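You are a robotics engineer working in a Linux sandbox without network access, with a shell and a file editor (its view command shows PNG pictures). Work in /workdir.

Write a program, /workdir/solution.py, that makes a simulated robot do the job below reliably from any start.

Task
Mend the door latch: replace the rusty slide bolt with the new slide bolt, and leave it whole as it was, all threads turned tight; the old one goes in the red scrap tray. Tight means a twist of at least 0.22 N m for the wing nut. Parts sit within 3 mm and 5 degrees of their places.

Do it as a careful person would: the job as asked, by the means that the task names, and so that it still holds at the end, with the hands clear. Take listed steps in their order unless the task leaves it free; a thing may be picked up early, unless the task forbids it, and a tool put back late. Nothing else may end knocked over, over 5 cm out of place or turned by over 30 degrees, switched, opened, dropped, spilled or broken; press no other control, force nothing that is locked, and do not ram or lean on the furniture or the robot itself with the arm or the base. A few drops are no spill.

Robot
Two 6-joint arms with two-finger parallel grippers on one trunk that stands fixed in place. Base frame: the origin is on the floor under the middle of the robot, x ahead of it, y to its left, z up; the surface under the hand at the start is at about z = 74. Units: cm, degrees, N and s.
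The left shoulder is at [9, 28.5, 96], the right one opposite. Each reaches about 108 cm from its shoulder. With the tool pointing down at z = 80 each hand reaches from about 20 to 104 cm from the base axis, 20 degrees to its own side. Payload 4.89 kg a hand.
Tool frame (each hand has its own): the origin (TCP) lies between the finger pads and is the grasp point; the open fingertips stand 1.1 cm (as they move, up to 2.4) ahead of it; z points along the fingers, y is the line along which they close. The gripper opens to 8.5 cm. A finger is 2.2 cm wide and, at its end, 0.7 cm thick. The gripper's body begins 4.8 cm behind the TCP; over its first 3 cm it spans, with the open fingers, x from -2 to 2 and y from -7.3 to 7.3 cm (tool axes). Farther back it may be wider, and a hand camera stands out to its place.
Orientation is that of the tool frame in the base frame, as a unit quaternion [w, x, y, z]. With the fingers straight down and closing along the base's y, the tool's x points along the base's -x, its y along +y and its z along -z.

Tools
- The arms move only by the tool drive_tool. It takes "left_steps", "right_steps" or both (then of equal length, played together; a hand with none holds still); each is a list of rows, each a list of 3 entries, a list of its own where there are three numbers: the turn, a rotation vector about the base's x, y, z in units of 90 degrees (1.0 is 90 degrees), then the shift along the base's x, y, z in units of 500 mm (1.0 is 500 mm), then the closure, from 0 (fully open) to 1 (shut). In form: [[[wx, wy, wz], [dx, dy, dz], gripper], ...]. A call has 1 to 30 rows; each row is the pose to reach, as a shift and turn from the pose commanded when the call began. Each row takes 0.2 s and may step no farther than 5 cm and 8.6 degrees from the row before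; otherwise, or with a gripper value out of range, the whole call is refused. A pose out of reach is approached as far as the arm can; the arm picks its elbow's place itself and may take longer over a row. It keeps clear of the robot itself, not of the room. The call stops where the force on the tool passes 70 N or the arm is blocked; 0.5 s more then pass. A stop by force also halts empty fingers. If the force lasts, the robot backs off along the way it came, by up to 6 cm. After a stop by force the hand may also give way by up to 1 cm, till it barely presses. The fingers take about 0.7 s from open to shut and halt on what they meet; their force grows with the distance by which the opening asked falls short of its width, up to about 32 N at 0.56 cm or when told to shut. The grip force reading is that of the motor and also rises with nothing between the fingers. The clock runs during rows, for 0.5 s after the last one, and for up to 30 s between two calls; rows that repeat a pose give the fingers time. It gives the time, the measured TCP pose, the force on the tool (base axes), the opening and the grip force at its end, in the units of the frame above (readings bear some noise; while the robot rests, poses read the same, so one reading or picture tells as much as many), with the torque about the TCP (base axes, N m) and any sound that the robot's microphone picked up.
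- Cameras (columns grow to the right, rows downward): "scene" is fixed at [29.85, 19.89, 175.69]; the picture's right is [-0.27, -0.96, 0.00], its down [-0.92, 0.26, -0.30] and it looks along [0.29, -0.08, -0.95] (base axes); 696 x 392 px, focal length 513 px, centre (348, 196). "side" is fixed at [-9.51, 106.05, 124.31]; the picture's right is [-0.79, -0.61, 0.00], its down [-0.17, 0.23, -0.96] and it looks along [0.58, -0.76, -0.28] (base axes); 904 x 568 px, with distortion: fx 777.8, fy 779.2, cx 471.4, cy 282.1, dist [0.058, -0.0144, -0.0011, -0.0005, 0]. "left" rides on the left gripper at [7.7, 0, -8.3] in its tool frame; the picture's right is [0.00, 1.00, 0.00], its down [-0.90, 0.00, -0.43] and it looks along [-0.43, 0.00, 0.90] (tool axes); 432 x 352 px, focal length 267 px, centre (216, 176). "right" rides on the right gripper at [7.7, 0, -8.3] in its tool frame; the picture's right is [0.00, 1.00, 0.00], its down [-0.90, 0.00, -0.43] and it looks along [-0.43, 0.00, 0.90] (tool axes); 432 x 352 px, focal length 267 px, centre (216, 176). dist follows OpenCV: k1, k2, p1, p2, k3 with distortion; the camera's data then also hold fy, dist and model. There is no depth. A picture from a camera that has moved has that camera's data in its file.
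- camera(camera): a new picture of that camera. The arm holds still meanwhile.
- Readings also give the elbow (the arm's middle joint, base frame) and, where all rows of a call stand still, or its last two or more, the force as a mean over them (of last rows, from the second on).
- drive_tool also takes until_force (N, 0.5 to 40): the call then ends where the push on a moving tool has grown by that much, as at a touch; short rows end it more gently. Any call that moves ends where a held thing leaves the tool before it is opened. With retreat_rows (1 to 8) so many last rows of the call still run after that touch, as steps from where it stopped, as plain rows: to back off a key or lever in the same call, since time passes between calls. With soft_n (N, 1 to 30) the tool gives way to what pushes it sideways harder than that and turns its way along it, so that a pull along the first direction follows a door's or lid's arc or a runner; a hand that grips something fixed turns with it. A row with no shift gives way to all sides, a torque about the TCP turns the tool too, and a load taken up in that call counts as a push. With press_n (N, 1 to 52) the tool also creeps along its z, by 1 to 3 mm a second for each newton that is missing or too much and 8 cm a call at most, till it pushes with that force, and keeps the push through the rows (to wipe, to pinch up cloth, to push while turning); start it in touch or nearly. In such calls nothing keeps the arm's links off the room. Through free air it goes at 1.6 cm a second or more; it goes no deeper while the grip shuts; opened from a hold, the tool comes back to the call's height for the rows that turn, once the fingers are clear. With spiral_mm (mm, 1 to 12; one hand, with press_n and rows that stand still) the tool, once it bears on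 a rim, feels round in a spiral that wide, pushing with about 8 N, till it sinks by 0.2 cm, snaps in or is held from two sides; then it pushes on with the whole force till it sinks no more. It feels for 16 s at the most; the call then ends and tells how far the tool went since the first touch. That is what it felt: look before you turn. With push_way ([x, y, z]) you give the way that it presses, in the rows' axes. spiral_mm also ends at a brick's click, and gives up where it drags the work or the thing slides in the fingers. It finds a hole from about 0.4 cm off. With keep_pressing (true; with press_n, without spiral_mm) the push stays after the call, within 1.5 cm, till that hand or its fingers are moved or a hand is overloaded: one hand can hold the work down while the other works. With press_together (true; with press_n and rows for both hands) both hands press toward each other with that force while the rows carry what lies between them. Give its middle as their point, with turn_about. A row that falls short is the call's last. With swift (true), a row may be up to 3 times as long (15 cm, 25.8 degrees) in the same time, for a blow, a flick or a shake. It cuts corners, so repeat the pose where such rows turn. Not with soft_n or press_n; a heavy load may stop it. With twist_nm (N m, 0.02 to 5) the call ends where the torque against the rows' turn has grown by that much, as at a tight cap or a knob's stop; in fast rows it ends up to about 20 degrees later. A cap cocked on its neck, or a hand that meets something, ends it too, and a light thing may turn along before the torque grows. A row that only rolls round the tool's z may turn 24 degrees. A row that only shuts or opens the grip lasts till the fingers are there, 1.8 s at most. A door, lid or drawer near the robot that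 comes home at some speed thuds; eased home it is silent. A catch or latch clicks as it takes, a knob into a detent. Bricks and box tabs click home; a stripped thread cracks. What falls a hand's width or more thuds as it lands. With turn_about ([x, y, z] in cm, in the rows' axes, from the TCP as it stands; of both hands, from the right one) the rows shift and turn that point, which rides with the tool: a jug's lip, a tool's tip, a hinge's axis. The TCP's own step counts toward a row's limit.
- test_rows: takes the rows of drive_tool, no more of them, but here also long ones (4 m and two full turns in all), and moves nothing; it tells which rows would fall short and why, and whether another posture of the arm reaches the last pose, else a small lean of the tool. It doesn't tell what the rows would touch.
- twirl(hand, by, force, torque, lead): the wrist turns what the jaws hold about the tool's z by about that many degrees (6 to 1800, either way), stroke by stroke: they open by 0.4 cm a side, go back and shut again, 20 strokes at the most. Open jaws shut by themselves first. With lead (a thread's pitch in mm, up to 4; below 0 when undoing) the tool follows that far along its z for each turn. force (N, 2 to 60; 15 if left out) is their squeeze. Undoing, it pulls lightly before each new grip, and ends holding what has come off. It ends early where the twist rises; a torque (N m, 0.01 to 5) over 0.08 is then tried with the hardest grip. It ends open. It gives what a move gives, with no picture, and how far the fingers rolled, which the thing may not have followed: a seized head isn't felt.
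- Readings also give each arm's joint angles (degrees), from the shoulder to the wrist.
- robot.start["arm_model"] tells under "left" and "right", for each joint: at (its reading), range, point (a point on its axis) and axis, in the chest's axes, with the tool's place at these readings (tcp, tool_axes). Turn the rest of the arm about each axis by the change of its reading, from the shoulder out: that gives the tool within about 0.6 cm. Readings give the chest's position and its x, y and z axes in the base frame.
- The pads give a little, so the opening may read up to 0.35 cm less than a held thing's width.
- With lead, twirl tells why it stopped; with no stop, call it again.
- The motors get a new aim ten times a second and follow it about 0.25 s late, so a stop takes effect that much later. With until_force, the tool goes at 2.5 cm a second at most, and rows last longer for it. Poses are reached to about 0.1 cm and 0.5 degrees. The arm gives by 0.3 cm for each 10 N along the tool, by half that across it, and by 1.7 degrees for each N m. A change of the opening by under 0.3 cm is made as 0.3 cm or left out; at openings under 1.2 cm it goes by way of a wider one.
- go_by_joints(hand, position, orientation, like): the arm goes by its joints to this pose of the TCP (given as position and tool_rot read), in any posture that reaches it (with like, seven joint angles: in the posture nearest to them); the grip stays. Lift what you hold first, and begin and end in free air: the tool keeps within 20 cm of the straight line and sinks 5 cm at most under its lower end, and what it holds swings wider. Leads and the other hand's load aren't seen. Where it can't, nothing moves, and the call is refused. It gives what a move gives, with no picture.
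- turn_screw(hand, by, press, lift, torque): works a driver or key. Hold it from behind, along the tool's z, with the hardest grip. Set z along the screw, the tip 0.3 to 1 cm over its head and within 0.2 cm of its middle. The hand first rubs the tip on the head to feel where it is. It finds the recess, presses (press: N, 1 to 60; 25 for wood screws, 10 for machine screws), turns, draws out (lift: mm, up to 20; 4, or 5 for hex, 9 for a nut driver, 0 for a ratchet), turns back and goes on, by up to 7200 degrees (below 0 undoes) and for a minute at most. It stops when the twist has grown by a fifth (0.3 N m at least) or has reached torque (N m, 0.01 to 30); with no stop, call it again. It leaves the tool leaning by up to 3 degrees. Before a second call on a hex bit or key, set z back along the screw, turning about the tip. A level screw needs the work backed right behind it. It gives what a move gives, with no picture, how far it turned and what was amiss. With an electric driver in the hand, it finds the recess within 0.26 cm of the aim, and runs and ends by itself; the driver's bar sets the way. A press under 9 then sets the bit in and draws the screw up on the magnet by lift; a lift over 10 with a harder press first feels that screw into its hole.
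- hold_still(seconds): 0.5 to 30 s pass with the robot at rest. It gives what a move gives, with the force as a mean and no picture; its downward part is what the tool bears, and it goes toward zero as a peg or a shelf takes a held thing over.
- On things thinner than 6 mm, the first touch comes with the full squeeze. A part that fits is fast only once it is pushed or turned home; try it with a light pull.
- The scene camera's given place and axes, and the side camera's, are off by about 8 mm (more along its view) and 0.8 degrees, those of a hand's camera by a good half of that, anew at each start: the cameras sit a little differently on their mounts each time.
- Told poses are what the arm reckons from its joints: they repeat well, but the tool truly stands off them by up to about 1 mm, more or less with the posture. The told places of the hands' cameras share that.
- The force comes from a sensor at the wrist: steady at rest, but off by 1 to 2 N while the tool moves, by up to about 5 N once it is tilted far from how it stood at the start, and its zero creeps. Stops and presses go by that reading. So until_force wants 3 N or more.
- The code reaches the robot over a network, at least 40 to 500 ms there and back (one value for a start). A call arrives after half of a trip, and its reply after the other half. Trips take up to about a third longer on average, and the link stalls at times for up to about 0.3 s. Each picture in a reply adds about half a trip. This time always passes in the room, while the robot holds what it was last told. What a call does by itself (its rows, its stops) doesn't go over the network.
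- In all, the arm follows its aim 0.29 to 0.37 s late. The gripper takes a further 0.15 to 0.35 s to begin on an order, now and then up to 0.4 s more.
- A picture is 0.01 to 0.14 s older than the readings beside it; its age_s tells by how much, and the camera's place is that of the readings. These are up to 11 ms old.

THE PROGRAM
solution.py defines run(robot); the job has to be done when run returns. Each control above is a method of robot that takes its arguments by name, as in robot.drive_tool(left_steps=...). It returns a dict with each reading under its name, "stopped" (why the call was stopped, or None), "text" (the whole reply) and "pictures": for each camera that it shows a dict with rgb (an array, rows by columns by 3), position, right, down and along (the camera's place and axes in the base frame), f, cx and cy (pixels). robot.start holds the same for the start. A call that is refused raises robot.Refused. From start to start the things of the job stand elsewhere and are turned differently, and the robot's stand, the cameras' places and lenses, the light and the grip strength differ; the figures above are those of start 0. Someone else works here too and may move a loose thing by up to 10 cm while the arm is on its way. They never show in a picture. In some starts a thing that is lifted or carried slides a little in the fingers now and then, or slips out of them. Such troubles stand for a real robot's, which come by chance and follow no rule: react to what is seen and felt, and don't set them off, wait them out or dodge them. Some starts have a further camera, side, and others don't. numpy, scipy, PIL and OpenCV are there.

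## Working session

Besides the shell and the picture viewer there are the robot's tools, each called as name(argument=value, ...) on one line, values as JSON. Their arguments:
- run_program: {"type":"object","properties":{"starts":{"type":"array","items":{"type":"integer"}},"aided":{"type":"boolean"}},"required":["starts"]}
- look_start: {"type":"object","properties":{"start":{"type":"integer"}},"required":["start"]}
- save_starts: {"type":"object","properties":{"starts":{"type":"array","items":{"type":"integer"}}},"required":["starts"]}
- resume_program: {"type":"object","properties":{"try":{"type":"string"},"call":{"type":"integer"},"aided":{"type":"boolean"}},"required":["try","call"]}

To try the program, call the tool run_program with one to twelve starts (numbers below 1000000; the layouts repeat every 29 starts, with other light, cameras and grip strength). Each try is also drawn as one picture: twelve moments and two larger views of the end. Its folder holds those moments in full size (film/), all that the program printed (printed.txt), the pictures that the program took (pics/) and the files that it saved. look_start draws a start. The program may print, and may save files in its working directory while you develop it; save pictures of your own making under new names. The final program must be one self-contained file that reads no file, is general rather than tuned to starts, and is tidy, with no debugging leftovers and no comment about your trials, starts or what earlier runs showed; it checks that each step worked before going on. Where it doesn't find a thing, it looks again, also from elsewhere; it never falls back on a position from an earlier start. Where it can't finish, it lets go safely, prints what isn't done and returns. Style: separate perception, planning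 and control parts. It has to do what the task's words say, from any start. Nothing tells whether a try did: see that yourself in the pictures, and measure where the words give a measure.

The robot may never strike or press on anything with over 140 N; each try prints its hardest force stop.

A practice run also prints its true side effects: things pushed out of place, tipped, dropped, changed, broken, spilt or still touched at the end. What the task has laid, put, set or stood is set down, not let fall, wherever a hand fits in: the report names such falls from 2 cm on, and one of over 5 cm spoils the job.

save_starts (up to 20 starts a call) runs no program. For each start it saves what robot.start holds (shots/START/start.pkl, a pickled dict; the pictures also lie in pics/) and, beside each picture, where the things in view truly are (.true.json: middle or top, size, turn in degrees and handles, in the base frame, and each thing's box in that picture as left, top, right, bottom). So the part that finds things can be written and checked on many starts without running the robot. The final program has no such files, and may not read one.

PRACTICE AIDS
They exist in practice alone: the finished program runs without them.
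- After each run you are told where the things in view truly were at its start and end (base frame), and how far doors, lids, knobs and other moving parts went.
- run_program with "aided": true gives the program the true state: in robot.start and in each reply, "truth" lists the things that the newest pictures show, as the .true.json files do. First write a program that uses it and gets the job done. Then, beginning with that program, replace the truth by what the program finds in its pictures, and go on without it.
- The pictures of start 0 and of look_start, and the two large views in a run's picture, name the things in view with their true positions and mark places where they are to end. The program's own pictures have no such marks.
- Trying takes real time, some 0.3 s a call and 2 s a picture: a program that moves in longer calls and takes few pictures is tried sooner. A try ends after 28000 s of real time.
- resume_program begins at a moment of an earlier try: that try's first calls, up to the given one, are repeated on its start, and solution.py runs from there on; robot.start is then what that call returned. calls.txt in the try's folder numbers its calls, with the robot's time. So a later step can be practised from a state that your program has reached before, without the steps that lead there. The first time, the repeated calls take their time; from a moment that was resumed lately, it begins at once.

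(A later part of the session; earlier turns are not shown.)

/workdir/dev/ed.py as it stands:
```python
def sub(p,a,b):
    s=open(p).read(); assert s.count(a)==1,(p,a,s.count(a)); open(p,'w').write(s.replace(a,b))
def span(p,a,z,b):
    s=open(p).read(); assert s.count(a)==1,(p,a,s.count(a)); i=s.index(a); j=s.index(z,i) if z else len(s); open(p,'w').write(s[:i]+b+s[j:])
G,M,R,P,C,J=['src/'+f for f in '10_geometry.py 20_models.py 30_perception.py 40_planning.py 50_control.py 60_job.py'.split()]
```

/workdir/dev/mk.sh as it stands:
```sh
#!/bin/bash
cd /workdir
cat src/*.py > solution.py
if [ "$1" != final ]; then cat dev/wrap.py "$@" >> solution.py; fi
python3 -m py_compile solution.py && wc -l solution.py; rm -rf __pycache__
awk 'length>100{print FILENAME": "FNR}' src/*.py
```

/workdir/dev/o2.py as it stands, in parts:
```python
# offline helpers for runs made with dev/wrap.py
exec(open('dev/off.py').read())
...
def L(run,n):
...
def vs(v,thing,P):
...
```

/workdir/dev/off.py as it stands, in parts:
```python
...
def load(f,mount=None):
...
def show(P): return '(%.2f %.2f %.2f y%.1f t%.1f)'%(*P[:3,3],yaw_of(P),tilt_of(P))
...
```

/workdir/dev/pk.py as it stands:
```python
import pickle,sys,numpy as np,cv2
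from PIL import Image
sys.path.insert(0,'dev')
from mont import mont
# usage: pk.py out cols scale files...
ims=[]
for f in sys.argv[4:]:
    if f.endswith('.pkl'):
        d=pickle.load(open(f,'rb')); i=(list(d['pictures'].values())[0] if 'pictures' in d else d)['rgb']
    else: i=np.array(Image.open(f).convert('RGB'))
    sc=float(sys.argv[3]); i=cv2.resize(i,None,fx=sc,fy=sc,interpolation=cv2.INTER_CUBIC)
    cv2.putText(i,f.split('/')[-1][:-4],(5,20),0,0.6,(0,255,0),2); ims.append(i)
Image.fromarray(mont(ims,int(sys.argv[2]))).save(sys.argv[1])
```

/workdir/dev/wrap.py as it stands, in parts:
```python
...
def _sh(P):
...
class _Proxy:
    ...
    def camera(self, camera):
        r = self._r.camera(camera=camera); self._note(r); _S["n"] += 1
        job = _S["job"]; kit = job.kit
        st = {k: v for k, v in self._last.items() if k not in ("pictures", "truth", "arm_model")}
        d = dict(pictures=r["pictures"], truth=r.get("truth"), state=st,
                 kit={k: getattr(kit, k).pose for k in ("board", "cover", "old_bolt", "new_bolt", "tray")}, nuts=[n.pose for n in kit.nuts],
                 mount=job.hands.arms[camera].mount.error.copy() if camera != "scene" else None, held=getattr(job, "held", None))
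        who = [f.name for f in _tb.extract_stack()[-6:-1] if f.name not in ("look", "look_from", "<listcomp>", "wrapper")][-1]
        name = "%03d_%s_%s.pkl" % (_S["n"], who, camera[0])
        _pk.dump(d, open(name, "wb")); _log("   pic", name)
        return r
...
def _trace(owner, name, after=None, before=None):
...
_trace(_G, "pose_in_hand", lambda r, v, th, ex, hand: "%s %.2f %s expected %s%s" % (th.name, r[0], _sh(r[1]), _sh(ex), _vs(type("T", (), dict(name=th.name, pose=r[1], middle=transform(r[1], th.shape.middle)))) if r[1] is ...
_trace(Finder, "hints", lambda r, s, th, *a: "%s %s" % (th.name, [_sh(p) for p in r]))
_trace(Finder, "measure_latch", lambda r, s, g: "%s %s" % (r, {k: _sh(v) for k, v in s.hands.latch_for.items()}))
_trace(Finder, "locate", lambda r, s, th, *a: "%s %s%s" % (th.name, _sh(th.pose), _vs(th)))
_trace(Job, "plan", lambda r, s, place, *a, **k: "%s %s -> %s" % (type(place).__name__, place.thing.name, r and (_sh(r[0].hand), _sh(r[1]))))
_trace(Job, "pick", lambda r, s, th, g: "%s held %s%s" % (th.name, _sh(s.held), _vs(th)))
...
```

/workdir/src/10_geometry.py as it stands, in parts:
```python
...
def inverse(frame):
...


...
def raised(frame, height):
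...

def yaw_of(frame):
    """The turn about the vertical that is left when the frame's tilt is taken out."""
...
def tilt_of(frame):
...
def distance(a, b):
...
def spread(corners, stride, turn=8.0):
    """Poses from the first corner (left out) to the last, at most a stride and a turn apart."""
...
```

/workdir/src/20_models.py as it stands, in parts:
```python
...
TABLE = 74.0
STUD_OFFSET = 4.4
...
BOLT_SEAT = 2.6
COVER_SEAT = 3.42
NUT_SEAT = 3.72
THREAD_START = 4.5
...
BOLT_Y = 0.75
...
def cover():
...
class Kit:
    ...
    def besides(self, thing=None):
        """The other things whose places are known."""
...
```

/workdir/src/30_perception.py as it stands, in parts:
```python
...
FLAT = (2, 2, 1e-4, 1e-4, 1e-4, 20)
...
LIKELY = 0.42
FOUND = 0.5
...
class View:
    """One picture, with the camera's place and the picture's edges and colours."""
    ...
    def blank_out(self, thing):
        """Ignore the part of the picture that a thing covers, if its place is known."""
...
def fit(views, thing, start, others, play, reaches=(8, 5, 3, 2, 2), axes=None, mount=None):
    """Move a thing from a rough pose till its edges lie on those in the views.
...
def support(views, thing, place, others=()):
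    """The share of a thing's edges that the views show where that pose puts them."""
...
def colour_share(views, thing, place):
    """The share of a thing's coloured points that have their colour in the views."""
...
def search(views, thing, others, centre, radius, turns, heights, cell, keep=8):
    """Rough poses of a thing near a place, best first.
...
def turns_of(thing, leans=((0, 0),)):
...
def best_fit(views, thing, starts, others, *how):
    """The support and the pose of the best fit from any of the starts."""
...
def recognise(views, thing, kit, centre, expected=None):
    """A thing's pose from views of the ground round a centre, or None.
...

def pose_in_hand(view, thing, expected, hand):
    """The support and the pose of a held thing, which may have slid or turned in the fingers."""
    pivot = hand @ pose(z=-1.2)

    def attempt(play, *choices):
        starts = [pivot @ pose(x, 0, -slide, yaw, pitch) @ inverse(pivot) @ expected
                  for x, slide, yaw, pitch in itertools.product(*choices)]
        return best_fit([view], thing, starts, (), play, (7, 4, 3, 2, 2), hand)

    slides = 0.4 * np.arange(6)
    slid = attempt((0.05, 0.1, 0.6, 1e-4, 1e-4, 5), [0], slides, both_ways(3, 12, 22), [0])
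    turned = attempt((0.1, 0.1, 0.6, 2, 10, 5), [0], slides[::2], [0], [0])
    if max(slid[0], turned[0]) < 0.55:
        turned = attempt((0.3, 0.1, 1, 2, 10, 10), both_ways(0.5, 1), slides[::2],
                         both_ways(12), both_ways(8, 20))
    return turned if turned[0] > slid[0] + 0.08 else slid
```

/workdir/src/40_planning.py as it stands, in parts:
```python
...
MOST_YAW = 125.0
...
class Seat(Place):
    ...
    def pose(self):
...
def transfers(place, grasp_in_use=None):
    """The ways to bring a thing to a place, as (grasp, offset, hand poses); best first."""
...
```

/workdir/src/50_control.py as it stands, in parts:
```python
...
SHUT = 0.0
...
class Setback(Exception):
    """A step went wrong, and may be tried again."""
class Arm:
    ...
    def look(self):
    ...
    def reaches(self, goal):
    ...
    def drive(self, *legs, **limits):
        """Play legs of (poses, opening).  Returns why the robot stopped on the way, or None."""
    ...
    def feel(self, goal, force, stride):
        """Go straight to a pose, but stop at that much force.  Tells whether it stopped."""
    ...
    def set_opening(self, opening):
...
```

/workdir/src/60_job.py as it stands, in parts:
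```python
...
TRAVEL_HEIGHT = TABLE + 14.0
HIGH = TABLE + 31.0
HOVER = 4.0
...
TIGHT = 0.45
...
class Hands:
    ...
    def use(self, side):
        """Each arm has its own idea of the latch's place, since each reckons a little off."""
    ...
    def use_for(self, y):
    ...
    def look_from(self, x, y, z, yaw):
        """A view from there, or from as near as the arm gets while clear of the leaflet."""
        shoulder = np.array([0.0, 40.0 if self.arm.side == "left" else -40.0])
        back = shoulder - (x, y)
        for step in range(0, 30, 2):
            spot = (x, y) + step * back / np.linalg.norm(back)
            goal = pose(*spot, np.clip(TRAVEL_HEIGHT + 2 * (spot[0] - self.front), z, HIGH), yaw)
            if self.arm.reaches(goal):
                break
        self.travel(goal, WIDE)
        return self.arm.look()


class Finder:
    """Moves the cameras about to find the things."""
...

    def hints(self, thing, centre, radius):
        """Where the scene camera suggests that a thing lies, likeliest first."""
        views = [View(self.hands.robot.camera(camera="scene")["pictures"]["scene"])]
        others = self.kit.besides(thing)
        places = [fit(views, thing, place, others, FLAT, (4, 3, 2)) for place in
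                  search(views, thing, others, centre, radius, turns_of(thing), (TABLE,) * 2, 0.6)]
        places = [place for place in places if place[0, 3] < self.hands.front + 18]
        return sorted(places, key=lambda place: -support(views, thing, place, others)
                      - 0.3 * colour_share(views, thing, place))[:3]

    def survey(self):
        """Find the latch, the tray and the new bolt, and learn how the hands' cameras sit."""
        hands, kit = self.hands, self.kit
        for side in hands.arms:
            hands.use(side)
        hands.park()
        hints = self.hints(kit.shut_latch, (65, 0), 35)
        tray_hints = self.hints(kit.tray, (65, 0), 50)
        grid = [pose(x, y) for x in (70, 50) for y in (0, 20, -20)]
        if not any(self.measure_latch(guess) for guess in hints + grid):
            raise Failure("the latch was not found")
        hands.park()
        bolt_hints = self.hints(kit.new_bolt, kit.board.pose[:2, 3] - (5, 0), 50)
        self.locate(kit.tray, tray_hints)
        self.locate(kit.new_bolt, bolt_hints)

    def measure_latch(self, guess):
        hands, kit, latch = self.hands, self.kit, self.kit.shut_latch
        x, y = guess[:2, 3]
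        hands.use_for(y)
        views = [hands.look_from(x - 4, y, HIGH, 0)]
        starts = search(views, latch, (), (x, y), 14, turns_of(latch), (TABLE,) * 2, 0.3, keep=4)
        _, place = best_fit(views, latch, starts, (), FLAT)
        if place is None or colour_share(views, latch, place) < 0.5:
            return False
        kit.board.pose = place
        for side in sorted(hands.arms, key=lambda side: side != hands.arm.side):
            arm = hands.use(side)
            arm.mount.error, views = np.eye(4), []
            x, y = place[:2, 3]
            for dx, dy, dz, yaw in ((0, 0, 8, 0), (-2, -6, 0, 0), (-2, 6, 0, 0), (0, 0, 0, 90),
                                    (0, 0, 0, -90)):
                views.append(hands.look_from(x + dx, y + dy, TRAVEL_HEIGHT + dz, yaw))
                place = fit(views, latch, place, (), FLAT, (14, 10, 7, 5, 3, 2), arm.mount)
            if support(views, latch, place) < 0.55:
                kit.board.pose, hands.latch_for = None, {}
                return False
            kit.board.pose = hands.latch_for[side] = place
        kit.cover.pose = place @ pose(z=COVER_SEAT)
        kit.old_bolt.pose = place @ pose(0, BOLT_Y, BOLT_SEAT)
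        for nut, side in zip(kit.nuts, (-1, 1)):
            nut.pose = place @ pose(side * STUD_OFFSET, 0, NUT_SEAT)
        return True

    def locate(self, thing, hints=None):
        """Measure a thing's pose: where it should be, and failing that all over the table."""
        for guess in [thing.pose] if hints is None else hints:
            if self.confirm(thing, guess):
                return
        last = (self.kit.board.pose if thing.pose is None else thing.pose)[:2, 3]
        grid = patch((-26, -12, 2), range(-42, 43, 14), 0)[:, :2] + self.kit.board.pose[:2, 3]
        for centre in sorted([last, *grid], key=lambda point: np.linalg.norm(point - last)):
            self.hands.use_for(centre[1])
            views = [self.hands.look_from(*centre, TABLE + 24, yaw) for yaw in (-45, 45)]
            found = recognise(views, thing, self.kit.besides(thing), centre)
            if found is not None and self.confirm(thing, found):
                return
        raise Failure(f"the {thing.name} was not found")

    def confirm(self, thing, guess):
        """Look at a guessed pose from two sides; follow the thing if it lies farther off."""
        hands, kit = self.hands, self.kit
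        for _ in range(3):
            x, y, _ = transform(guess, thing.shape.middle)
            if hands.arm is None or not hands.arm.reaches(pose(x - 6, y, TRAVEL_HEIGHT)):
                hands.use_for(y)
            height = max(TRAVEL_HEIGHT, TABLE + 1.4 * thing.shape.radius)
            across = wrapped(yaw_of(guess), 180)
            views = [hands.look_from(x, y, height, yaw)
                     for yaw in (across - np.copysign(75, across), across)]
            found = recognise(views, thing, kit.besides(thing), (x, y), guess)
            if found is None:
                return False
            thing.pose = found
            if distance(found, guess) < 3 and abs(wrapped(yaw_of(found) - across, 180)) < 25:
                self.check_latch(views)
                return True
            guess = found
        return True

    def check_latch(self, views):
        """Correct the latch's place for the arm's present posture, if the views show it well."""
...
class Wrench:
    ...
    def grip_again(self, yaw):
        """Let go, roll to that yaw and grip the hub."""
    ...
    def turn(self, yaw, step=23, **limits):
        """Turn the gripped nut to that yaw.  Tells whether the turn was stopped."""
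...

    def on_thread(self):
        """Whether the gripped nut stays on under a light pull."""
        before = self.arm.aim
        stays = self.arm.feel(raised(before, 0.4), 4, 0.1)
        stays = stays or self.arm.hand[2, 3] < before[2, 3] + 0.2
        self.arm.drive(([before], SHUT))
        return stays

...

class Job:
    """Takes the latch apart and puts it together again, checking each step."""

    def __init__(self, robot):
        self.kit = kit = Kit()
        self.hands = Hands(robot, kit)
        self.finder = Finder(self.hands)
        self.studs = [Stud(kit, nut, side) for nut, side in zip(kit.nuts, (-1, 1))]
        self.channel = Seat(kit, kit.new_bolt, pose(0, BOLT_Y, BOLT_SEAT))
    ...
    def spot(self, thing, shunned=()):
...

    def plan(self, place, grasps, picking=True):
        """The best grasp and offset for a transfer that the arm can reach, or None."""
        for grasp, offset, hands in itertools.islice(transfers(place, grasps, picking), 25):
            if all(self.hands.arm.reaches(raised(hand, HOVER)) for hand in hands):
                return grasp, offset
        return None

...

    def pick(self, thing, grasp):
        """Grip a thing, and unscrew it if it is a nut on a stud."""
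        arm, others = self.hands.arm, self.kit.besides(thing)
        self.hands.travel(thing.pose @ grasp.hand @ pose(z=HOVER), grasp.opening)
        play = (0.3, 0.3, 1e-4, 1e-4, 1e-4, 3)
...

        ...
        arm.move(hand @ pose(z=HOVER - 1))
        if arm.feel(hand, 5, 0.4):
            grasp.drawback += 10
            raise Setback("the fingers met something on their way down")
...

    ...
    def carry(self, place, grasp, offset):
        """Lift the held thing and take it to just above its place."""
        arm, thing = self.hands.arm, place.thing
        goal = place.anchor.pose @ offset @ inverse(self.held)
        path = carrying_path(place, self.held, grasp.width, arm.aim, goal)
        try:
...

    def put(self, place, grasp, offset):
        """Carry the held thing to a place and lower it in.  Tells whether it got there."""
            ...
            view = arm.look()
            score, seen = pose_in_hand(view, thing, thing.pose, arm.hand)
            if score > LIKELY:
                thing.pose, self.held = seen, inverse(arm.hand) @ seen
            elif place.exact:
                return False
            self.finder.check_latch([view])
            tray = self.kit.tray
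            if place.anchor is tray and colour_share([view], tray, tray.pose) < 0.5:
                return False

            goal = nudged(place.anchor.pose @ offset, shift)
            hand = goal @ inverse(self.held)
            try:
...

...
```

```bash
cd /workdir; grep -n -E "start<|on_thread|start (True|False)|undo" runs/013_start123/log.txt | cut -c1-230 | head -60
```

```text
82:[83 99]      l turn<undo 1  (65.01 5.06 80.48 y89.8 t0.3) w1.67 F [-0.3  0.1  0.5] M [-0.02  0.   -0.08]  
83:[84 104]      l grip_again<undo 12  (65.01 5.07 80.46 y-90.2 t0.1) w1.67 F [1.3 0.2 0.6] M [-0.04  0.    0.02]  
84:[85 106]      l turn<undo 8  (65.05 4.95 80.50 y89.8 t0.0) w1.67 F [ 0.2 -3.5  2.3] M [-0.09  0.02 -0.02]  
85:[86 112]      l grip_again<undo 12  (65.02 5.10 80.51 y-90.1 t0.1) w1.67 F [0.5 0.2 0. ] M [-0.03 -0.03  0.  ]  
86:[87 114]      l turn<undo 8  (65.02 4.94 80.56 y90.0 t0.0) w1.67 F [-0.3 -3.6  1.7] M [-0.09  0.03 -0.03]  
87:[88 119]      l grip_again<undo 12  (65.01 5.07 80.57 y-90.2 t0.2) w1.67 F [ 0.3  0.1 -0.1] M [-0.01 -0.04  0.  ]  
88:[89 122]      l turn<undo 8  (65.01 4.95 80.61 y89.8 t0.3) w1.67 F [ 0.7 -4.3  1.8] M [-0.06 -0.03 -0.03]  
89:[90 127]      l grip_again<undo 12  (65.03 5.10 80.63 y-90.0 t0.2) w1.67 F [ 1.1 -0.2  0.6] M [ 0.02 -0.04  0.01]  
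90:[91 129]      l turn<undo 8  (65.03 4.94 80.69 y90.0 t0.1) w1.67 F [-0.1 -4.   1.9] M [-0.03  0.   -0.02]  
91:[92 135]      l grip_again<undo 12  (65.02 5.06 80.68 y-90.0 t0.2) w1.67 F [ 0.5 -0.2  0.5] M [ 0.03 -0.04  0.01]  
92:[93 137]      l turn<undo 8  (65.01 4.95 80.75 y89.9 t0.4) w1.67 F [ 1.1 -4.6  1.8] M [-0.02  0.02 -0.02]  
93:[94 142]      l grip_again<undo 12  (65.03 5.11 80.77 y-90.1 t0.3) w1.67 F [ 0.9 -0.2  0. ] M [ 0.02 -0.01  0.05]  
94:[95 145]      l turn<undo 8  (65.01 4.94 80.81 y90.1 t0.1) w1.67 F [ 0.5 -4.2  1.6] M [-0.08  0.02 -0.02]  
95:[96 150]      l grip_again<undo 12  (65.02 5.07 80.82 y-90.0 t0.3) w1.67 F [ 0.9 -0.2  0.3] M [ 0.01 -0.04  0.02]  
96:[97 152]      l turn<undo 8  (65.01 4.95 80.87 y90.2 t0.2) w1.67 F [ 0.3 -4.4  1.7] M [ 0.01 -0.01 -0.02]  
97:[98 157]      l grip_again<undo 12  (65.03 5.10 80.88 y-90.1 t0.1) w1.67 F [ 1.1 -0.1  0.2] M [ 0.   -0.01 -0.01]  
98:[99 160]      l turn<undo 8  (65.01 4.93 80.95 y89.8 t0.2) w1.67 F [ 0.  -4.2  1.6] M [-0.03  0.01 -0.02]  
99:[100 165]      l grip_again<undo 12  (65.00 5.08 80.94 y-90.2 t0.3) w1.67 F [0.6 0.1 0.2] M [-0.01 -0.08  0.01]  
100:[101 168]      l turn<undo 8  (65.02 4.95 81.02 y90.1 t0.1) w1.67 F [ 0.4 -4.1  1.8] M [-0.03  0.05 -0.03]  
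101:[102 173]      l grip_again<undo 12  (65.02 5.09 81.01 y-90.2 t0.2) w1.67 F [1.4 0.  0.4] M [ 0.03 -0.01  0.04]  
102:[103 175]      l turn<undo 8  (65.02 4.92 81.08 y90.0 t0.3) w1.67 F [ 0.4 -3.9  2. ] M [-0.03  0.   -0.02]  
103:[104 181]      l grip_again<undo 12  (65.03 5.07 81.07 y-90.2 t0.3) w1.67 F [ 1.5 -0.3  0.1] M [ 0.03 -0.01  0.01]  
104:[105 183]      l turn<undo 8  (65.02 4.96 81.10 y90.0 t0.0) w1.67 F [ 0.3 -4.   2. ] M [-0.05  0.02 -0.03]  
105:[106 188]      l grip_again<undo 12  (65.01 5.08 81.11 y-90.2 t0.3) w1.67 F [ 1.1 -0.7  0.2] M [0.08 0.02 0.  ]  
106:[107 191]      l turn<undo 8  (65.02 4.97 81.18 y90.2 t0.2) w1.67 F [ 0.2 -4.5  2. ] M [ 0.01 -0.01 -0.02]  
107:[108 196]      l grip_again<undo 12  (65.02 5.08 81.17 y-89.8 t0.3) w1.67 F [1.2 0.2 0.6] M [-0.04 -0.07  0.01]  
108:[109 198]      l turn<undo 8  (65.05 4.99 81.19 y89.9 t0.3) w1.67 F [-1.2 -2.8  0.5] M [ 0.   -0.01  0.02]  
109:[110 200]      l feel<on_thread 4 {'until_force': 4} (65.03 5.02 81.58 y89.8 t0.2) w1.67 F [-0.4 -1.1 -0.6] M [ 0.01 -0.02  0.01]  
110:[111 201]      l on_thread<undo 1  (65.02 5.02 81.19 y89.7 t0.2) w1.67 F [-0.2 -0.9  0.6] M [-0.01  0.01  0.02]  
111:[111 201] on_thread False h4.53 cpu 0.0
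112:[111 201] undo None h4.53 cpu 0.2
134:[129 225]      l turn<undo 7  (64.00 3.42 81.20 y89.0 t2.4) w0.00 F [-4.6 -2.7  0.6] M [-0.05  0.06  0.04] stopped in row 7 (left hand): the held thing left the tool;  
135:[130 227]      l feel<on_thread 4 {'until_force': 4} (63.98 3.41 81.43 y89.2 t2.3) w0.00 F [-2.  -2.4 -1.9] M [-0.01  0.05  0.02]  
136:[131 228]      l on_thread<undo 1  (64.00 3.35 81.31 y89.2 t2.2) w0.00 F [-2.7 -2.6  2.5] M [0.04 0.03 0.02]  
137:[131 228] on_thread False h4.55 cpu 0.0
138:[131 228] undo None h4.55 cpu 0.1
170:[160 273]      l turn<undo 7  (64.00 3.43 81.16 y89.2 t2.3) w0.00 F [-5.  -4.2  1. ] M [-0.02  0.04  0.04] stopped in row 7 (left hand): the held thing left the tool;  
171:[161 275]      l feel<on_thread 4 {'until_force': 4} (64.00 3.38 81.48 y89.0 t2.0) w0.00 F [-1.5 -2.5 -1.3] M [-0.02  0.05  0.02]  
172:[162 276]      l on_thread<undo 1  (63.99 3.33 81.22 y89.0 t1.9) w0.00 F [-2.8 -2.5  3.1] M [0.03 0.03 0.02]  
173:[162 276] on_thread False h4.53 cpu 0.0
174:[162 276] undo None h4.53 cpu 0.1
248:[224 370]      l turn<undo 7  (63.97 3.42 81.17 y89.0 t2.3) w0.00 F [-4.1 -3.1  1. ] M [0.01 0.   0.04] stopped in row 7 (left hand): the held thing left the tool;  
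249:[225 372]      l feel<on_thread 4 {'until_force': 4} (63.96 3.41 81.45 y89.0 t2.0) w0.00 F [-2.  -3.  -1.2] M [ 0.02 -0.05  0.01]  
250:[226 373]      l on_thread<undo 1  (63.98 3.39 81.30 y89.0 t2.0) w0.00 F [-3.3 -2.7  3. ] M [ 0.03 -0.04  0.03]  
251:[226 373] on_thread False h4.56 cpu 0.0
252:[226 373] undo None h4.56 cpu 0.1
284:[255 418]      l turn<undo 7  (63.99 3.41 81.18 y89.4 t2.0) w0.00 F [-3.8 -2.7  0.8] M [-0.03  0.06  0.03] stopped in row 7 (left hand): the held thing left the tool;  
285:[256 420]      l feel<on_thread 4 {'until_force': 4} (63.95 3.40 81.40 y89.4 t1.6) w0.00 F [-2.3 -2.1 -1.1] M [-0.02 -0.01  0.02]  
286:[257 421]      l on_thread<undo 1  (63.98 3.37 81.26 y89.4 t1.6) w0.00 F [-3.1 -2.5  3. ] M [ 0.   -0.06  0.02]  
287:[257 421] on_thread True h4.58 cpu 0.0
288:[258 426]      l grip_again<undo 12  (64.66 3.10 81.39 y-90.8 t2.2) w0.57 F [ 17.3 -11.7   0.8] M [-0.19 -0.46 -0.41]  
289:[258 426] undo raised Setback('the wing nut is not between the fingers')
311:[277 450]      l turn<undo 1  (65.01 5.10 81.18 y89.8 t0.3) w1.67 F [-0.2 -0.4  1. ] M [ 0.05 -0.07 -0.01]  
312:[278 455]      l grip_again<undo 12  (65.02 5.10 81.13 y-90.0 t0.2) w1.67 F [ 0.1 -0.5  0.9] M [ 0.06 -0.06  0.01]  
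313:[279 458]      l turn<undo 8  (65.02 4.96 81.20 y90.2 t0.0) w1.67 F [ 0.  -4.5  2.2] M [ 0.   -0.07 -0.02]  
314:[280 463]      l grip_again<undo 12  (65.03 5.08 81.21 y-90.2 t0.2) w1.67 F [ 0.4 -0.4  1.2] M [ 0.05 -0.12  0.01]  
315:[281 465]      l turn<undo 8  (65.01 5.00 81.23 y90.2 t0.4) w1.67 F [ 0.6 -4.7  0.9] M [-0.04 -0.05  0.01]  
316:[282 467]      l feel<on_thread 4 {'until_force': 4} (64.99 5.03 81.56 y90.3 t0.4) w1.67 F [ 0.6 -3.9 -1. ] M [-0.03 -0.05  0.01]  
317:[283 468]      l on_thread<undo 1  (65.00 5.02 81.25 y90.2 t0.4) w1.67 F [ 0.7 -4.1  1.1] M [-0.04 -0.01  0.03]  
318:[283 468] on_thread False h4.55 cpu 0.0
```

```bash
cd /workdir; cat > /tmp/e1.py <<'EOF'
exec(open('dev/ed.py').read())
# Finder
span(J,'    def hints(self, thing, centre, radius):','    def survey(self):','''    def hints(self, thing, centre, radius):
        """Where the scene camera suggests that a thing lies, likeliest first."""
        picture = self.hands.robot.camera(camera="scene")["pictures"]["scene"]
        views, others = [View(picture).blank_out(self.kit.leaflet)], self.kit.besides(thing)
        places = [fit(views, thing, place, others, FLAT, (4, 3, 2)) for place in
                  search(views, thing, others, centre, radius, turns_of(thing), (TABLE,) * 2, 0.6)]
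        return sorted(places, key=lambda place: -support(views, thing, place, others)
                      - 0.3 * colour_share(views, thing, place))[:3]

''')
span(J,'    def measure_latch(self, guess):','    def locate(self','''    def measure_latch(self, guess):
        """Fit the latch's place and each hand camera's mount to views from several sides."""
        hands, kit, latch = self.hands, self.kit, self.kit.shut_latch
        x, y = guess[:2, 3]
        hands.use_for(y)
        overviews = [hands.look_from(x - 4, y, HIGH, 0)]
        starts = search(overviews, latch, (), (x, y), 14, turns_of(latch), (TABLE,) * 2, 0.3, 4)
        _, place = best_fit(overviews, latch, starts, (), FLAT)
        if place is None or colour_share(overviews, latch, place) < 0.5:
            return False
        kit.board.pose = place
        for side in sorted(hands.arms, key=lambda side: side != hands.arm.side):
            mount, views = hands.use(side).mount, []
            mount.error = np.eye(4)
            x, y = place[:2, 3]
            for dx, dy, dz, yaw in ((0, 0, 8, 0), (-2, -6, 0, 0), (-2, 6, 0, 0), (0, 0, 0, 90),
                                    (0, 0, 0, -90)):
                views.append(hands.look_from(x + dx, y + dy, TRAVEL_HEIGHT + dz, yaw))
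                place = fit(views, latch, place, (), FLAT, (14, 10, 7, 5, 3, 2), mount=mount)
            if support(views, latch, place) < 0.55:
                kit.board.pose, hands.latch_for = None, {}
                return False
            kit.board.pose = hands.latch_for[side] = place
            overviews.append(views[0])
        kit.cover.pose = place @ pose(z=COVER_SEAT)
        kit.old_bolt.pose = place @ pose(0, BOLT_Y, BOLT_SEAT)
        for nut, side in zip(kit.nuts, (-1, 1)):
            nut.pose = place @ pose(side * STUD_OFFSET, 0, NUT_SEAT)
        kit.leaflet.pose = leaflet_pose(overviews, kit)
        return True

''')
sub(J,'''            views = [self.hands.look_from(*centre, TABLE + 24, yaw) for yaw in (-45, 45)]
            found = recognise(views, thing, self.kit.besides(thing), centre)
''','''            views = [self.hands.look_from(*centre, TABLE + 24, yaw) for yaw in (-45, 45)]
            found = recognise(views, thing, self.kit, centre)
''')
sub(J,'recognise(views, thing, kit.besides(thing), (x, y), guess)','recognise(views, thing, kit, (x, y), guess)')
sub(J,'''        return self.arm.look()


class Finder''','''        return self.arm.look().blank_out(self.kit.leaflet)


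class Finder''')
sub(R,'''def pose_in_hand(view''','''def leaflet_pose(views, kit):
    """The pose of the leaflet behind the latch, or None if the views don't show it."""
    turns, centre = [pose(yaw=yaw) for yaw in range(-18, 19, 3)], kit.board.pose[:2, 3] + (22, 0)
    starts = search(views, kit.leaflet, [kit.board], centre, 16, turns, (TABLE,) * 2, 0.6)
    score, place = best_fit(views, kit.leaflet, starts, [], FLAT, (14, 10, 7, 5, 3, 2))
    return place if score > FOUND else None


def pose_in_hand(view''')
# Wrench
span(J,'    def on_thread(self):','class Job:','''    def turn_in(self, angle):
        """Turn the nut clockwise by a small angle, with a new grip if the wrist needs one."""
        if yaw_of(self.arm.aim) - angle < -98:
            self.grip_again(yaw_of(self.arm.aim) + 180)
        self.turn(yaw_of(self.arm.aim) - angle)

    def on_thread(self):
        """Whether the gripped nut stays on under a light pull; if not, it is lifted off."""
        before = self.arm.aim
        stays = self.arm.feel(raised(before, 0.7), 4, 0.1)
        if stays:
            self.arm.drive(([before], SHUT))
        return stays

    def undo(self):
        """Unscrew the gripped nut; it ends in the fingers, off its thread."""
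        if self.height > THREAD_START - 0.15:
            self.turn_in(40)  # A nut that has barely caught the thread jams when turned back.
        for _ in range(24):
            self.turn(90)
            if self.height > THREAD_START - 0.01 and not self.on_thread():
                return
            self.grip_again(-90)
        raise Setback("the wing nut does not come off")

    def start(self, held):
        """Catch the thread with the held nut, which rests on it.  Tells whether it caught."""
        arm = self.arm
        axis = pose(*(arm.aim @ held)[:3, 3], yaw_of(arm.aim))
        pressed = raised(axis, -0.12)
        frames = spread([axis, pressed, pose(*pressed[:3, 3], -90)], 1)
        arm.drive(([frame @ inverse(axis) @ arm.aim for frame in frames], SHUT), twist_nm=0.3)
        return self.on_thread()

    def do_up(self):
        """Screw the started nut down and tighten it.  Tells whether it got tight."""
        for _ in range(20):
            self.grip_again(yaw_of(self.arm.aim) + 180)
            near_seat = self.height < NUT_SEAT + 0.2
            if self.turn(-90, 8 if near_seat else 23, twist_nm=0.2) and self.tighten():
                return True
        return False

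    def tighten(self):
        """Turn on in small steps till the twist stays high enough, or turns out to be low."""
        arm = self.arm
        for _ in range(80):
            self.turn_in(3)
            twists = [arm.twist]
            while len(twists) < 3 and np.mean(twists) > TIGHT:
                arm.set_opening(SHUT)
                twists.append(arm.twist)
            if np.mean(twists) > TIGHT:
                return True
            if yaw_of(arm.aim) < -90 and abs(arm.twist) < 0.1:
                return False
        return False


''')
EOF
python3 /tmp/e1.py; grep -n -E "start<|on_thread|start (True|False)|do_up|tighten" runs/013_start106/log.txt | cut -c1-200 | sed -n '8,75p'
```

```text
423:[355 635]      l feel<on_thread 4 {'until_force': 4} (70.17 4.94 81.21 y-58.4 t0.2) w1.65 F [ 0.1 -0.2 -1.1] M [ 0.02  0.03 -0.01] stopped in row 4 (left hand): the force on the tool changed  
424:[356 636]      l on_thread<start 1  (70.17 4.94 81.19 y-58.4 t0.2) w1.65 F [ 0.1  0.4 -1.1] M [-0.07  0.03 -0.01]  
425:[356 636] on_thread True h4.44 cpu 0.0
426:[356 636] start True h4.44 cpu 0.1
427:[357 640]      l grip_again<do_up 11  (70.15 4.94 81.18 y89.4 t0.2) w1.68 F [-0.8  0.1 -0.5] M [-0.02 -0.11 -0.01]  
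428:[358 643]      l turn<do_up 8 {'twist_nm': 0.2} (70.16 4.94 81.14 y-90.5 t0.1) w1.68 F [ 0.   0.  -0.7] M [-0.03  0.01  0.03]  
429:[359 648]      l grip_again<do_up 12  (70.15 4.96 81.12 y89.4 t0.3) w1.68 F [ 0.8 -0.8  0. ] M [ 0.1  -0.15 -0.01]  
430:[360 650]      l turn<do_up 8 {'twist_nm': 0.2} (70.14 4.93 81.05 y-91.0 t0.3) w1.68 F [ 2.4 -1.5 -0.9] M [-0.02 -0.13  0.03]  
431:[361 655]      l grip_again<do_up 12  (70.14 4.94 81.04 y89.4 t0.1) w1.68 F [ 1.2  0.1 -0.1] M [0.01 0.   0.02]  
432:[362 657]      l turn<do_up 8 {'twist_nm': 0.2} (70.15 4.94 81.00 y-90.8 t0.1) w1.68 F [-0.8  0.7  0.1] M [-0.1  -0.11  0.03]  
433:[363 662]      l grip_again<do_up 12  (70.15 4.97 81.02 y89.5 t0.2) w1.68 F [ 1.7 -0.3 -0.3] M [ 0.06 -0.19  0.  ]  
434:[364 665]      l turn<do_up 8 {'twist_nm': 0.2} (70.14 4.91 80.96 y-90.8 t0.2) w1.68 F [ 3.  -1.5 -1.6] M [-0.02 -0.09  0.04]  
435:[365 670]      l grip_again<do_up 12  (70.15 4.95 80.95 y89.4 t0.1) w1.68 F [ 0.3 -0.5 -1.2] M [ 0.08 -0.09 -0.01]  
436:[366 672]      l turn<do_up 8 {'twist_nm': 0.2} (70.16 4.92 80.88 y-90.6 t0.1) w1.68 F [-0.5 -0.9 -1.1] M [ 0.12 -0.19  0.02]  
437:[367 677]      l grip_again<do_up 12  (70.16 4.95 80.90 y89.4 t0.1) w1.68 F [ 0.6 -0.2 -0.4] M [ 0.05 -0.06  0.02]  
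438:[368 679]      l turn<do_up 8 {'twist_nm': 0.2} (70.15 4.93 80.83 y-90.6 t0.3) w1.68 F [ 2.5 -2.3 -0.2] M [ 0.1  -0.11  0.03]  
439:[369 684]      l grip_again<do_up 12  (70.16 4.94 80.80 y89.4 t0.2) w1.68 F [ 1.1  0.  -0.9] M [ 0.02 -0.01 -0.01]  
440:[370 687]      l turn<do_up 8 {'twist_nm': 0.2} (70.16 4.93 80.73 y-91.0 t0.2) w1.68 F [ 2.8 -2.  -0.8] M [ 0.03 -0.13 -0.02]  
441:[371 692]      l grip_again<do_up 12  (70.16 4.95 80.76 y89.4 t0.1) w1.68 F [ 1.9  0.4 -0.6] M [-0.08 -0.12  0.02]  
442:[372 695]      l turn<do_up 8 {'twist_nm': 0.2} (70.15 4.93 80.70 y-91.0 t0.1) w1.68 F [ 3.4 -1.5 -1.8] M [ 0.01 -0.1   0.06]  
443:[373 699]      l grip_again<do_up 12  (70.16 4.93 80.68 y89.4 t0.2) w1.68 F [-0.3  0.  -0.9] M [ 0.02 -0.21  0.  ]  
444:[374 702]      l turn<do_up 8 {'twist_nm': 0.2} (70.15 4.93 80.63 y-90.5 t0.1) w1.68 F [-1.   0.3 -1.1] M [-0.02 -0.15  0.04]  
445:[375 707]      l grip_again<do_up 12  (70.15 4.93 80.63 y89.4 t0.0) w1.68 F [ 0.8 -0.6 -1.2] M [0.09 0.1  0.  ]  
446:[376 712]      l turn<do_up 23 {'twist_nm': 0.2} (70.14 4.95 80.56 y-90.8 t0.0) w1.68 F [-0.8  0.6  0.8] M [ 0.02 -0.03  0.05]  
447:[377 717]      l grip_again<do_up 12  (70.14 4.96 80.56 y89.4 t0.2) w1.68 F [ 0.3  0.3 -0.9] M [-0.01 -0.07  0.01]  
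448:[378 722]      l turn<do_up 23 {'twist_nm': 0.2} (70.16 4.93 80.50 y-90.8 t0.1) w1.68 F [ 2.9 -1.9 -0.6] M [ 0.01 -0.05  0.04]  
449:[379 727]      l grip_again<do_up 12  (70.16 4.95 80.49 y89.4 t0.1) w1.68 F [ 1.2  0.  -0.5] M [ 0.02 -0.13  0.  ]  
450:[380 733]      l turn<do_up 23 {'twist_nm': 0.2} (70.15 4.94 80.41 y-90.9 t0.2) w1.68 F [ 4.2 -2.2 -0.9] M [0.05 0.02 0.04]  
451:[381 738]      l grip_again<do_up 12  (70.15 4.97 80.45 y89.5 t0.1) w1.68 F [ 2.7 -0.7 -1.3] M [ 0.05 -0.02 -0.01]  
452:[382 742]      l turn<do_up 23 {'twist_nm': 0.2} (70.11 4.95 80.43 y-4.9 t0.1) w1.55 F [-0.2  0.  -0.1] M [ 0.04 -0.03 -0.13] stopped in row 13 (left hand): the torque grew by the amount 
453:[383 743]      l turn<tighten 1  (70.12 4.95 80.43 y-7.2 t0.1) w1.60 F [ 0.2 -0.6 -1.3] M [0.08 0.   0.23]  
454:[384 744]      l turn<tighten 1  (70.12 4.95 80.43 y-9.9 t0.2) w1.60 F [ 0.5 -0.6 -0.5] M [0.12 0.03 0.22]  
455:[385 745]      l turn<tighten 1  (70.13 4.95 80.43 y-12.9 t0.1) w1.60 F [-0.1 -0.8 -0.4] M [ 0.02 -0.02  0.24]  
456:[386 746]      l turn<tighten 1  (70.14 4.95 80.43 y-16.0 t0.1) w1.60 F [-0.5 -0.1 -0.3] M [ 0.01 -0.15  0.31]  
457:[387 747]      l turn<tighten 1  (70.14 4.95 80.43 y-18.6 t0.1) w1.60 F [-1.6 -0.8  0.1] M [ 0.07 -0.03  0.38]  
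458:[388 748]      l turn<tighten 1  (70.14 4.95 80.43 y-21.8 t0.1) w1.65 F [-1.  -0.2 -1.2] M [ 0.03 -0.05  0.41]  
459:[389 750]      l turn<tighten 1  (70.14 4.95 80.43 y-24.8 t0.1) w1.65 F [-1.1 -0.4 -0.6] M [ 0.07 -0.04  0.47]  
460:[390 751]      l set_opening<tighten 3  (70.14 4.95 80.43 y-25.2 t0.1) w1.65 F [ 0.  -0.8 -1.1] M [ 0.09 -0.23  0.22]  
461:[391 752]      l turn<tighten 1  (70.15 4.95 80.43 y-27.4 t0.1) w1.65 F [ 1.6 -0.3 -0.4] M [-0.11  0.    0.47]  
462:[392 754]      l set_opening<tighten 3  (70.15 4.95 80.43 y-27.9 t0.1) w1.65 F [ 1.1 -0.1 -1.2] M [-0.04  0.16  0.24]  
463:[393 755]      l turn<tighten 1  (70.15 4.95 80.43 y-30.6 t0.1) w1.65 F [ 0.7 -1.6 -0.7] M [ 0.06 -0.13  0.56]  
464:[394 756]      l set_opening<tighten 3  (70.15 4.95 80.43 y-31.0 t0.1) w1.65 F [-2.9 -0.1  1.5] M [ 0.1  -0.35  0.35]  
465:[395 758]      l set_opening<tighten 3  (70.15 4.95 80.43 y-31.0 t0.1) w1.65 F [-0.7 -0.8  0.4] M [0.12 0.13 0.34]  
466:[396 759]      l turn<tighten 1  (70.15 4.95 80.43 y-33.6 t0.1) w1.68 F [ 0.9 -1.1 -0.6] M [ 0.03 -0.2   0.64]  
467:[397 760]      l set_opening<tighten 3  (70.15 4.95 80.43 y-33.8 t0.1) w1.65 F [ 0.1 -0.8 -0.2] M [0.08 0.34 0.38]  
468:[398 762]      l set_opening<tighten 3  (70.15 4.95 80.43 y-33.8 t0.1) w1.65 F [ 0.6 -0.1  0. ] M [ 0.01 -0.17  0.38]  
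469:[398 762] tighten True h3.72 cpu 0.1
470:[398 762] do_up True h3.72 cpu 0.3
518:[436 816]      l start<fasten 30 {'twist_nm': 0.3} (78.95 4.95 81.15 y-57.4 t0.1) w1.65 F [-0.3 -1.1  0.1] M [ 0.05  0.01 -0.13] stopped in row 6 (left hand): the torque grew by the amount  
519:[437 817]      l feel<on_thread 4 {'until_force': 4} (78.94 4.95 81.18 y-57.2 t0.1) w1.65 F [-0.5  0.6 -0.3] M [-0.07 -0.05 -0.01] stopped in row 4 (left hand): the force on the tool changed  
520:[438 818]      l on_thread<start 1  (78.94 4.95 81.15 y-57.2 t0.1) w1.65 F [-0.8  0.7 -0.2] M [-0.07 -0.11 -0.01]  
521:[438 818] on_thread True h4.44 cpu 0.0
522:[438 818] start True h4.44 cpu 0.1
523:[439 823]      l grip_again<do_up 11  (78.95 4.96 81.15 y90.0 t0.1) w1.68 F [-0.6 -0.5 -0.7] M [ 0.08 -0.09  0.  ]  
524:[440 826]      l turn<do_up 8 {'twist_nm': 0.2} (78.94 4.94 81.11 y-90.0 t0.1) w1.68 F [-0.8 -0.1  0.2] M [ 0.02 -0.09  0.04]  
525:[441 831]      l grip_again<do_up 12  (78.94 4.98 81.12 y90.0 t0.1) w1.68 F [ 2.8 -0.6  0.3] M [ 0.08  0.01 -0.02]  
526:[442 833]      l turn<do_up 8 {'twist_nm': 0.2} (78.93 4.92 81.07 y-90.0 t0.4) w1.68 F [ 3.2 -2.1 -1. ] M [ 0.07 -0.1   0.03]  
527:[443 839]      l grip_again<do_up 12  (78.94 4.94 81.01 y90.2 t0.3) w1.68 F [ 1.4 -0.7 -1.1] M [ 0.09 -0.22 -0.02]  
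528:[444 842]      l turn<do_up 8 {'twist_nm': 0.2} (78.93 4.95 80.95 y-90.2 t0.0) w1.68 F [-0.3 -0.5 -3. ] M [ 0.04 -0.08  0.02]  
529:[445 847]      l grip_again<do_up 12  (78.94 4.98 81.05 y90.1 t0.1) w1.68 F [ 1.4 -1.3 -0.1] M [ 0.18 -0.14  0.  ]  
530:[446 850]      l turn<do_up 8 {'twist_nm': 0.2} (78.93 4.92 81.00 y-90.2 t0.4) w1.68 F [ 3.7 -2.1 -0.6] M [ 0.01 -0.18  0.02]  
531:[447 856]      l grip_again<do_up 12  (78.93 4.94 81.03 y90.2 t0.0) w1.68 F [ 3.6 -2.1  0.3] M [ 0.13  0.06 -0.01]  
532:[448 858]      l turn<do_up 8 {'twist_nm': 0.2} (78.92 4.96 80.97 y-89.8 t0.5) w1.68 F [ 4.  -1.5  1.1] M [-0.01 -0.03  0.04]  
533:[449 864]      l grip_again<do_up 12  (78.95 4.96 80.87 y90.1 t0.2) w1.68 F [ 1.7 -0.1 -0.3] M [ 0.   -0.14 -0.01]  
534:[450 866]      l turn<do_up 8 {'twist_nm': 0.2} (78.94 4.90 80.80 y-89.8 t0.3) w1.68 F [ 3.5 -2.  -0.4] M [ 0.06 -0.15  0.04]  
535:[451 871]      l grip_again<do_up 12  (78.94 4.95 80.81 y90.1 t0.1) w1.68 F [ 2.3 -0.7 -1.1] M [ 0.05 -0.15  0.  ]  
536:[452 874]      l turn<do_up 8 {'twist_nm': 0.2} (78.94 4.93 80.75 y-89.7 t0.4) w1.68 F [ 3.3 -2.7 -0.5] M [ 0.17 -0.06  0.05]  
537:[453 879]      l grip_again<do_up 12  (78.97 4.94 80.68 y90.0 t0.1) w1.68 F [ 1.6 -0.4 -1.5] M [ 0.05 -0.04  0.  ]  
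```

```bash
cd /workdir; cat > /tmp/e2.py <<'EOF'
exec(open('dev/ed.py').read())
span(J,'    def turn_in(self, angle):','    def on_thread(self):','''    def wind_back(self):
        """Grip the nut again, with as long a clockwise turn ahead as the wrist allows."""
        yaw = yaw_of(self.arm.aim)
        self.grip_again(yaw + 180 if yaw + 180 < MOST_YAW else yaw)

    def turn_in(self, angle):
        if yaw_of(self.arm.aim) - angle < -98:
            self.wind_back()
        self.turn(yaw_of(self.arm.aim) - angle)

''')
sub(J,'''            self.grip_again(yaw_of(self.arm.aim) + 180)
            near_seat''','''            self.wind_back()
            near_seat''')
span(J,'    def plan(self, place, grasps','    def pick(self','''    def plan(self, place, arms, grasp_in_use=None):
        """The first of the arms that reaches far enough, with its grasp and offset; or None."""
        ways = list(itertools.islice(transfers(place, grasp_in_use), 20))
        for arm, (grasp, offset, hands) in itertools.product(arms, ways):
            if all(arm.reaches(raised(hand, HOVER)) for hand in hands):
                return arm, grasp, offset
        return None

    def transfer(self, place):
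        """One go at it.  A thing that can't go straight there is first laid on the table."""
        thing, hands = place.thing, self.hands
        arms = sorted(hands.arms.values(), key=lambda arm: arm is not hands.arm)
        way = None if place.exact and tilt_of(thing.pose) > 5 else self.plan(place, arms)
        if way is None:
            place = self.spot(thing)
            way = self.plan(place, arms)
        if way is None:
            raise Setback("there is no way to grip it")
        arm, grasp, offset = way
        hands.use(arm.side)
        self.pick(thing, grasp)
        shunned = []
        while not self.put(place, grasp, offset):
            if isinstance(place, Spot):
                shunned.append(offset[:3, 3])
            place = self.spot(thing, shunned)
            way = self.plan(place, [arm], grasp)
            if way is None or len(shunned) > 2:
                raise Setback("there is no room to set it down")
            offset = way[2]

''')
sub(J,'''        if arm.feel(hand, 5, 0.4):
''','''        if arm.feel(hand, 5, 0.4) and distance(arm.aim, hand) > 0.3:
''')
sub(J,'''            score, seen = pose_in_hand(view, thing, thing.pose, arm.hand)
            if score > LIKELY:
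                thing.pose, self.held = seen, inverse(arm.hand) @ seen
            elif place.exact:
                return False
            self.finder.check_latch([view])
            tray = self.kit.tray
            if place.anchor is tray and colour_share([view], tray, tray.pose) < 0.5:
                return False
''','''            if place.exact:
                score, seen = pose_in_hand(view, thing, thing.pose, arm.hand)
                if score < LIKELY:
                    return False
                thing.pose, self.held = seen, inverse(arm.hand) @ seen
                self.finder.check_latch([view])
            elif place.anchor is tray and colour_share([view], tray, tray.pose) < 0.5:
                return False
''')
sub(J,'''        arm, thing = self.hands.arm, place.thing
        self.carry(place, grasp, offset)
''','''        arm, thing, tray = self.hands.arm, place.thing, self.kit.tray
        self.carry(place, grasp, offset)
''')
sub('dev/wrap.py','r and (_sh(r[0].hand), _sh(r[1]))','r and (r[0].side, _sh(r[1].hand), r[1].width, _sh(r[2]))')
sub('dev/wrap.py','"new_bolt", "tray")}','"new_bolt", "tray", "leaflet")}')
sub('dev/wrap.py','''_trace(Finder, "hints"''','''_trace(_G, "leaflet_pose", lambda r, *a: _sh(r))
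_trace(Finder, "hints"''')
EOF
python3 /tmp/e2.py; dev/mk.sh
cat > /tmp/t1.py <<'EOF'
exec(open('dev/o2.py').read())
from multiprocessing import Pool
def one(run):
    out=[]
    k=L(run,14).kit
    ov=[]
    ml={}
    last={'l':None,'r':None}
    for n in range(3,40):
        fs=glob.glob(f'runs/{run}/{n:03d}_*.pkl')
        if fs and fs[0][-5] in 'lr' and n>13 and last[fs[0][-5]] is None: last[fs[0][-5]]=pickle.load(open(fs[0],'rb'))['mount']
    for n in (3,4,9):
        v=L(run,n); side=v.name[-5]
        if last[side] is not None: v.mount.error=last[side]
        ov.append(v)
    t=time.time(); P=leaflet_pose(ov,k); P2=leaflet_pose(ov[:2],k)
    k.leaflet.pose=P
    s=L(run,14); views=[s.blank_out(k.leaflet)]; th=k.new_bolt; others=k.besides(th)
    places=[fit(views,th,p,others,FLAT,(4,3,2)) for p in search(views,th,others,k.board.pose[:2,3]-(5,0),50,turns_of(th),(TABLE,)*2,0.6)]
    sc=sorted([(support(views,th,p,others)+.3*colour_share(views,th,p),p) for p in places],key=lambda e:-e[0])[:3]
    return run,show(P) if P is not None else None,show(P2),'%.2f'%support(ov,k.leaflet,P),[('%.2f'%a,vs(s,th,p)) for a,p in sc[:2]]
runs=[os.path.basename(d) for d in sorted(glob.glob('runs/01[23]_start*'))] if (os:=__import__('os')) else 0
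with Pool(8) as p:
    for r in p.map(one,runs): print(*r)
EOF
nproc; python3 /tmp/t1.py
```

```text
1708 solution.py
2
012_start0 (83.36 15.56 74.00 y-3.4 t0.0) (83.36 15.56 74.00 y-3.4 t0.0) 0.88 [('1.06', 'err [-1.37 -0.88 -0.  ] yaw -0.6 tilt 0.0/0.0'), ('0.91', 'err [-1.26 -0.84  0.  ] yaw 179.5 tilt 0.0/0.0')]
012_start10 (87.24 -12.54 74.00 y-1.9 t0.0) (87.30 -12.54 74.00 y-1.8 t0.0) 0.73 [('0.92', 'err [ 0.87 -0.75 -0.  ] yaw 0.8 tilt 0.0/0.0'), ('0.82', 'err [ 1.03 -0.76  0.  ] yaw -179.1 tilt 0.0/0.0')]
012_start5 (91.32 -5.85 74.00 y-3.6 t0.0) (91.29 -5.88 74.00 y-3.6 t0.0) 0.81 [('0.94', 'err [-0.52 -1.42  0.  ] yaw -1.0 tilt 0.0/0.0'), ('0.88', 'err [ 0.28 -2.26 -0.  ] yaw 179.2 tilt 0.0/0.0')]
013_start100 (82.98 4.59 74.00 y9.5 t0.0) (82.93 4.63 74.00 y9.5 t0.0) 0.84 [('0.83', 'err [-0.93 -0.13 -0.  ] yaw -0.4 tilt 0.0/0.0'), ('0.77', 'err [ 42.4  -59.28  -0.  ] yaw 126.6 tilt 0.0/0.0')]
013_start102 (87.74 0.82 74.00 y-1.8 t0.0) (87.71 0.84 74.00 y-1.9 t0.0) 0.78 [('0.85', 'err [ 1.85 -0.39 -0.  ] yaw -0.3 tilt 0.0/0.0'), ('0.72', 'err [ 1.74 -0.26 -0.  ] yaw 179.5 tilt 0.0/0.0')]
013_start103 (92.84 10.87 74.00 y11.4 t0.0) (93.08 9.41 74.00 y11.4 t0.0) 0.73 [('0.88', 'err [ 2.79  0.68 -0.  ] yaw 0.6 tilt 0.0/0.0'), ('0.79', 'err [ 53.31 -58.35  -0.  ] yaw 175.3 tilt 0.0/0.0')]
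013_start106 (91.68 -1.89 74.00 y-1.2 t0.0) (91.70 -1.87 74.00 y-1.2 t0.0) 0.81 [('0.99', 'err [ 0.54  0.37 -0.  ] yaw 0.9 tilt 0.0/0.0'), ('0.87', 'err [ 0.83  0.13 -0.  ] yaw -179.0 tilt 0.0/0.0')]
013_start108 (77.80 14.25 74.00 y9.8 t0.0) (77.79 14.19 74.00 y9.9 t0.0) 0.89 [('1.02', 'err [-0.4  -0.19  0.  ] yaw 0.4 tilt 0.0/0.0'), ('0.85', 'err [-0.24 -0.26  0.  ] yaw -179.5 tilt 0.0/0.0')]
013_start109 (81.12 -6.88 74.00 y1.6 t0.0) (81.12 -6.88 74.00 y1.6 t0.0) 0.64 [('1.01', 'err [ 0.12 -1.19 -0.  ] yaw 0.3 tilt 0.0/0.0'), ('0.82', 'err [-0.71 -1.13  0.  ] yaw 180.0 tilt 0.0/0.0')]
013_start111 (87.92 4.27 74.00 y12.0 t0.0) (87.94 4.26 74.00 y12.0 t0.0) 0.89 [('0.83', 'err [0.44 1.25 0.  ] yaw -0.2 tilt 0.0/0.0'), ('0.72', 'err [ 53.56 -50.36  -0.  ] yaw 50.9 tilt 0.0/0.0')]
013_start113 (86.56 11.39 74.00 y0.2 t0.0) (86.58 11.42 74.00 y0.2 t0.0) 0.87 [('1.06', 'err [-1.31 -0.91  0.  ] yaw -0.3 tilt 0.0/0.0'), ('0.88', 'err [-1.8  -1.37  0.  ] yaw 179.6 tilt 0.0/0.0')]
013_start115 (82.38 2.60 74.00 y-3.0 t0.0) (82.35 2.61 74.00 y-2.9 t0.0) 0.78 [('0.95', 'err [ 0.78 -1.36 -0.  ] yaw 0.7 tilt 0.0/0.0'), ('0.86', 'err [ 0.81 -1.34  0.  ] yaw -179.3 tilt 0.0/0.0')]
013_start118 (82.13 14.42 74.00 y3.8 t0.0) (82.10 14.42 74.00 y3.8 t0.0) 0.86 [('0.92', 'err [-1.04 -0.92 -0.  ] yaw 0.5 tilt 0.0/0.0'), ('0.83', 'err [64.02 25.29 -0.  ] yaw -2.7 tilt 0.0/0.0')]
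013_start120 (80.94 2.63 74.00 y-0.4 t0.0) (80.97 2.68 74.00 y-0.4 t0.0) 0.70 [('0.87', 'err [-0.48  1.28  0.  ] yaw -0.1 tilt 0.0/0.0'), ('0.77', 'err [-0.7   1.86 -0.  ] yaw 179.7 tilt 0.0/0.0')]
013_start123 (88.20 20.50 74.00 y-0.3 t0.0) (88.19 20.48 74.00 y-0.3 t0.0) 0.79 [('0.88', 'err [ 0.13  1.99 -0.  ] yaw -0.5 tilt 0.0/0.0'), ('0.79', 'err [ 0.25  2.05 -0.  ] yaw 179.4 tilt 0.0/0.0')]
```

```bash
cd /workdir; cat > /tmp/e3.py <<'EOF'
exec(open('dev/ed.py').read())
sub(J,'''        return sorted(places, key=lambda place: -support''','''        places = [place for place in places if place[0, 3] < self.hands.front + 18]
        return sorted(places, key=lambda place: -support''')
EOF
python3 /tmp/e3.py; dev/mk.sh; python3 dev/pk.py v/a.png 3 0.8 runs/013_start{100,102,103,106,108,109,111,113,115}/001_hints_s.pkl
```

```text
1709 solution.py
```

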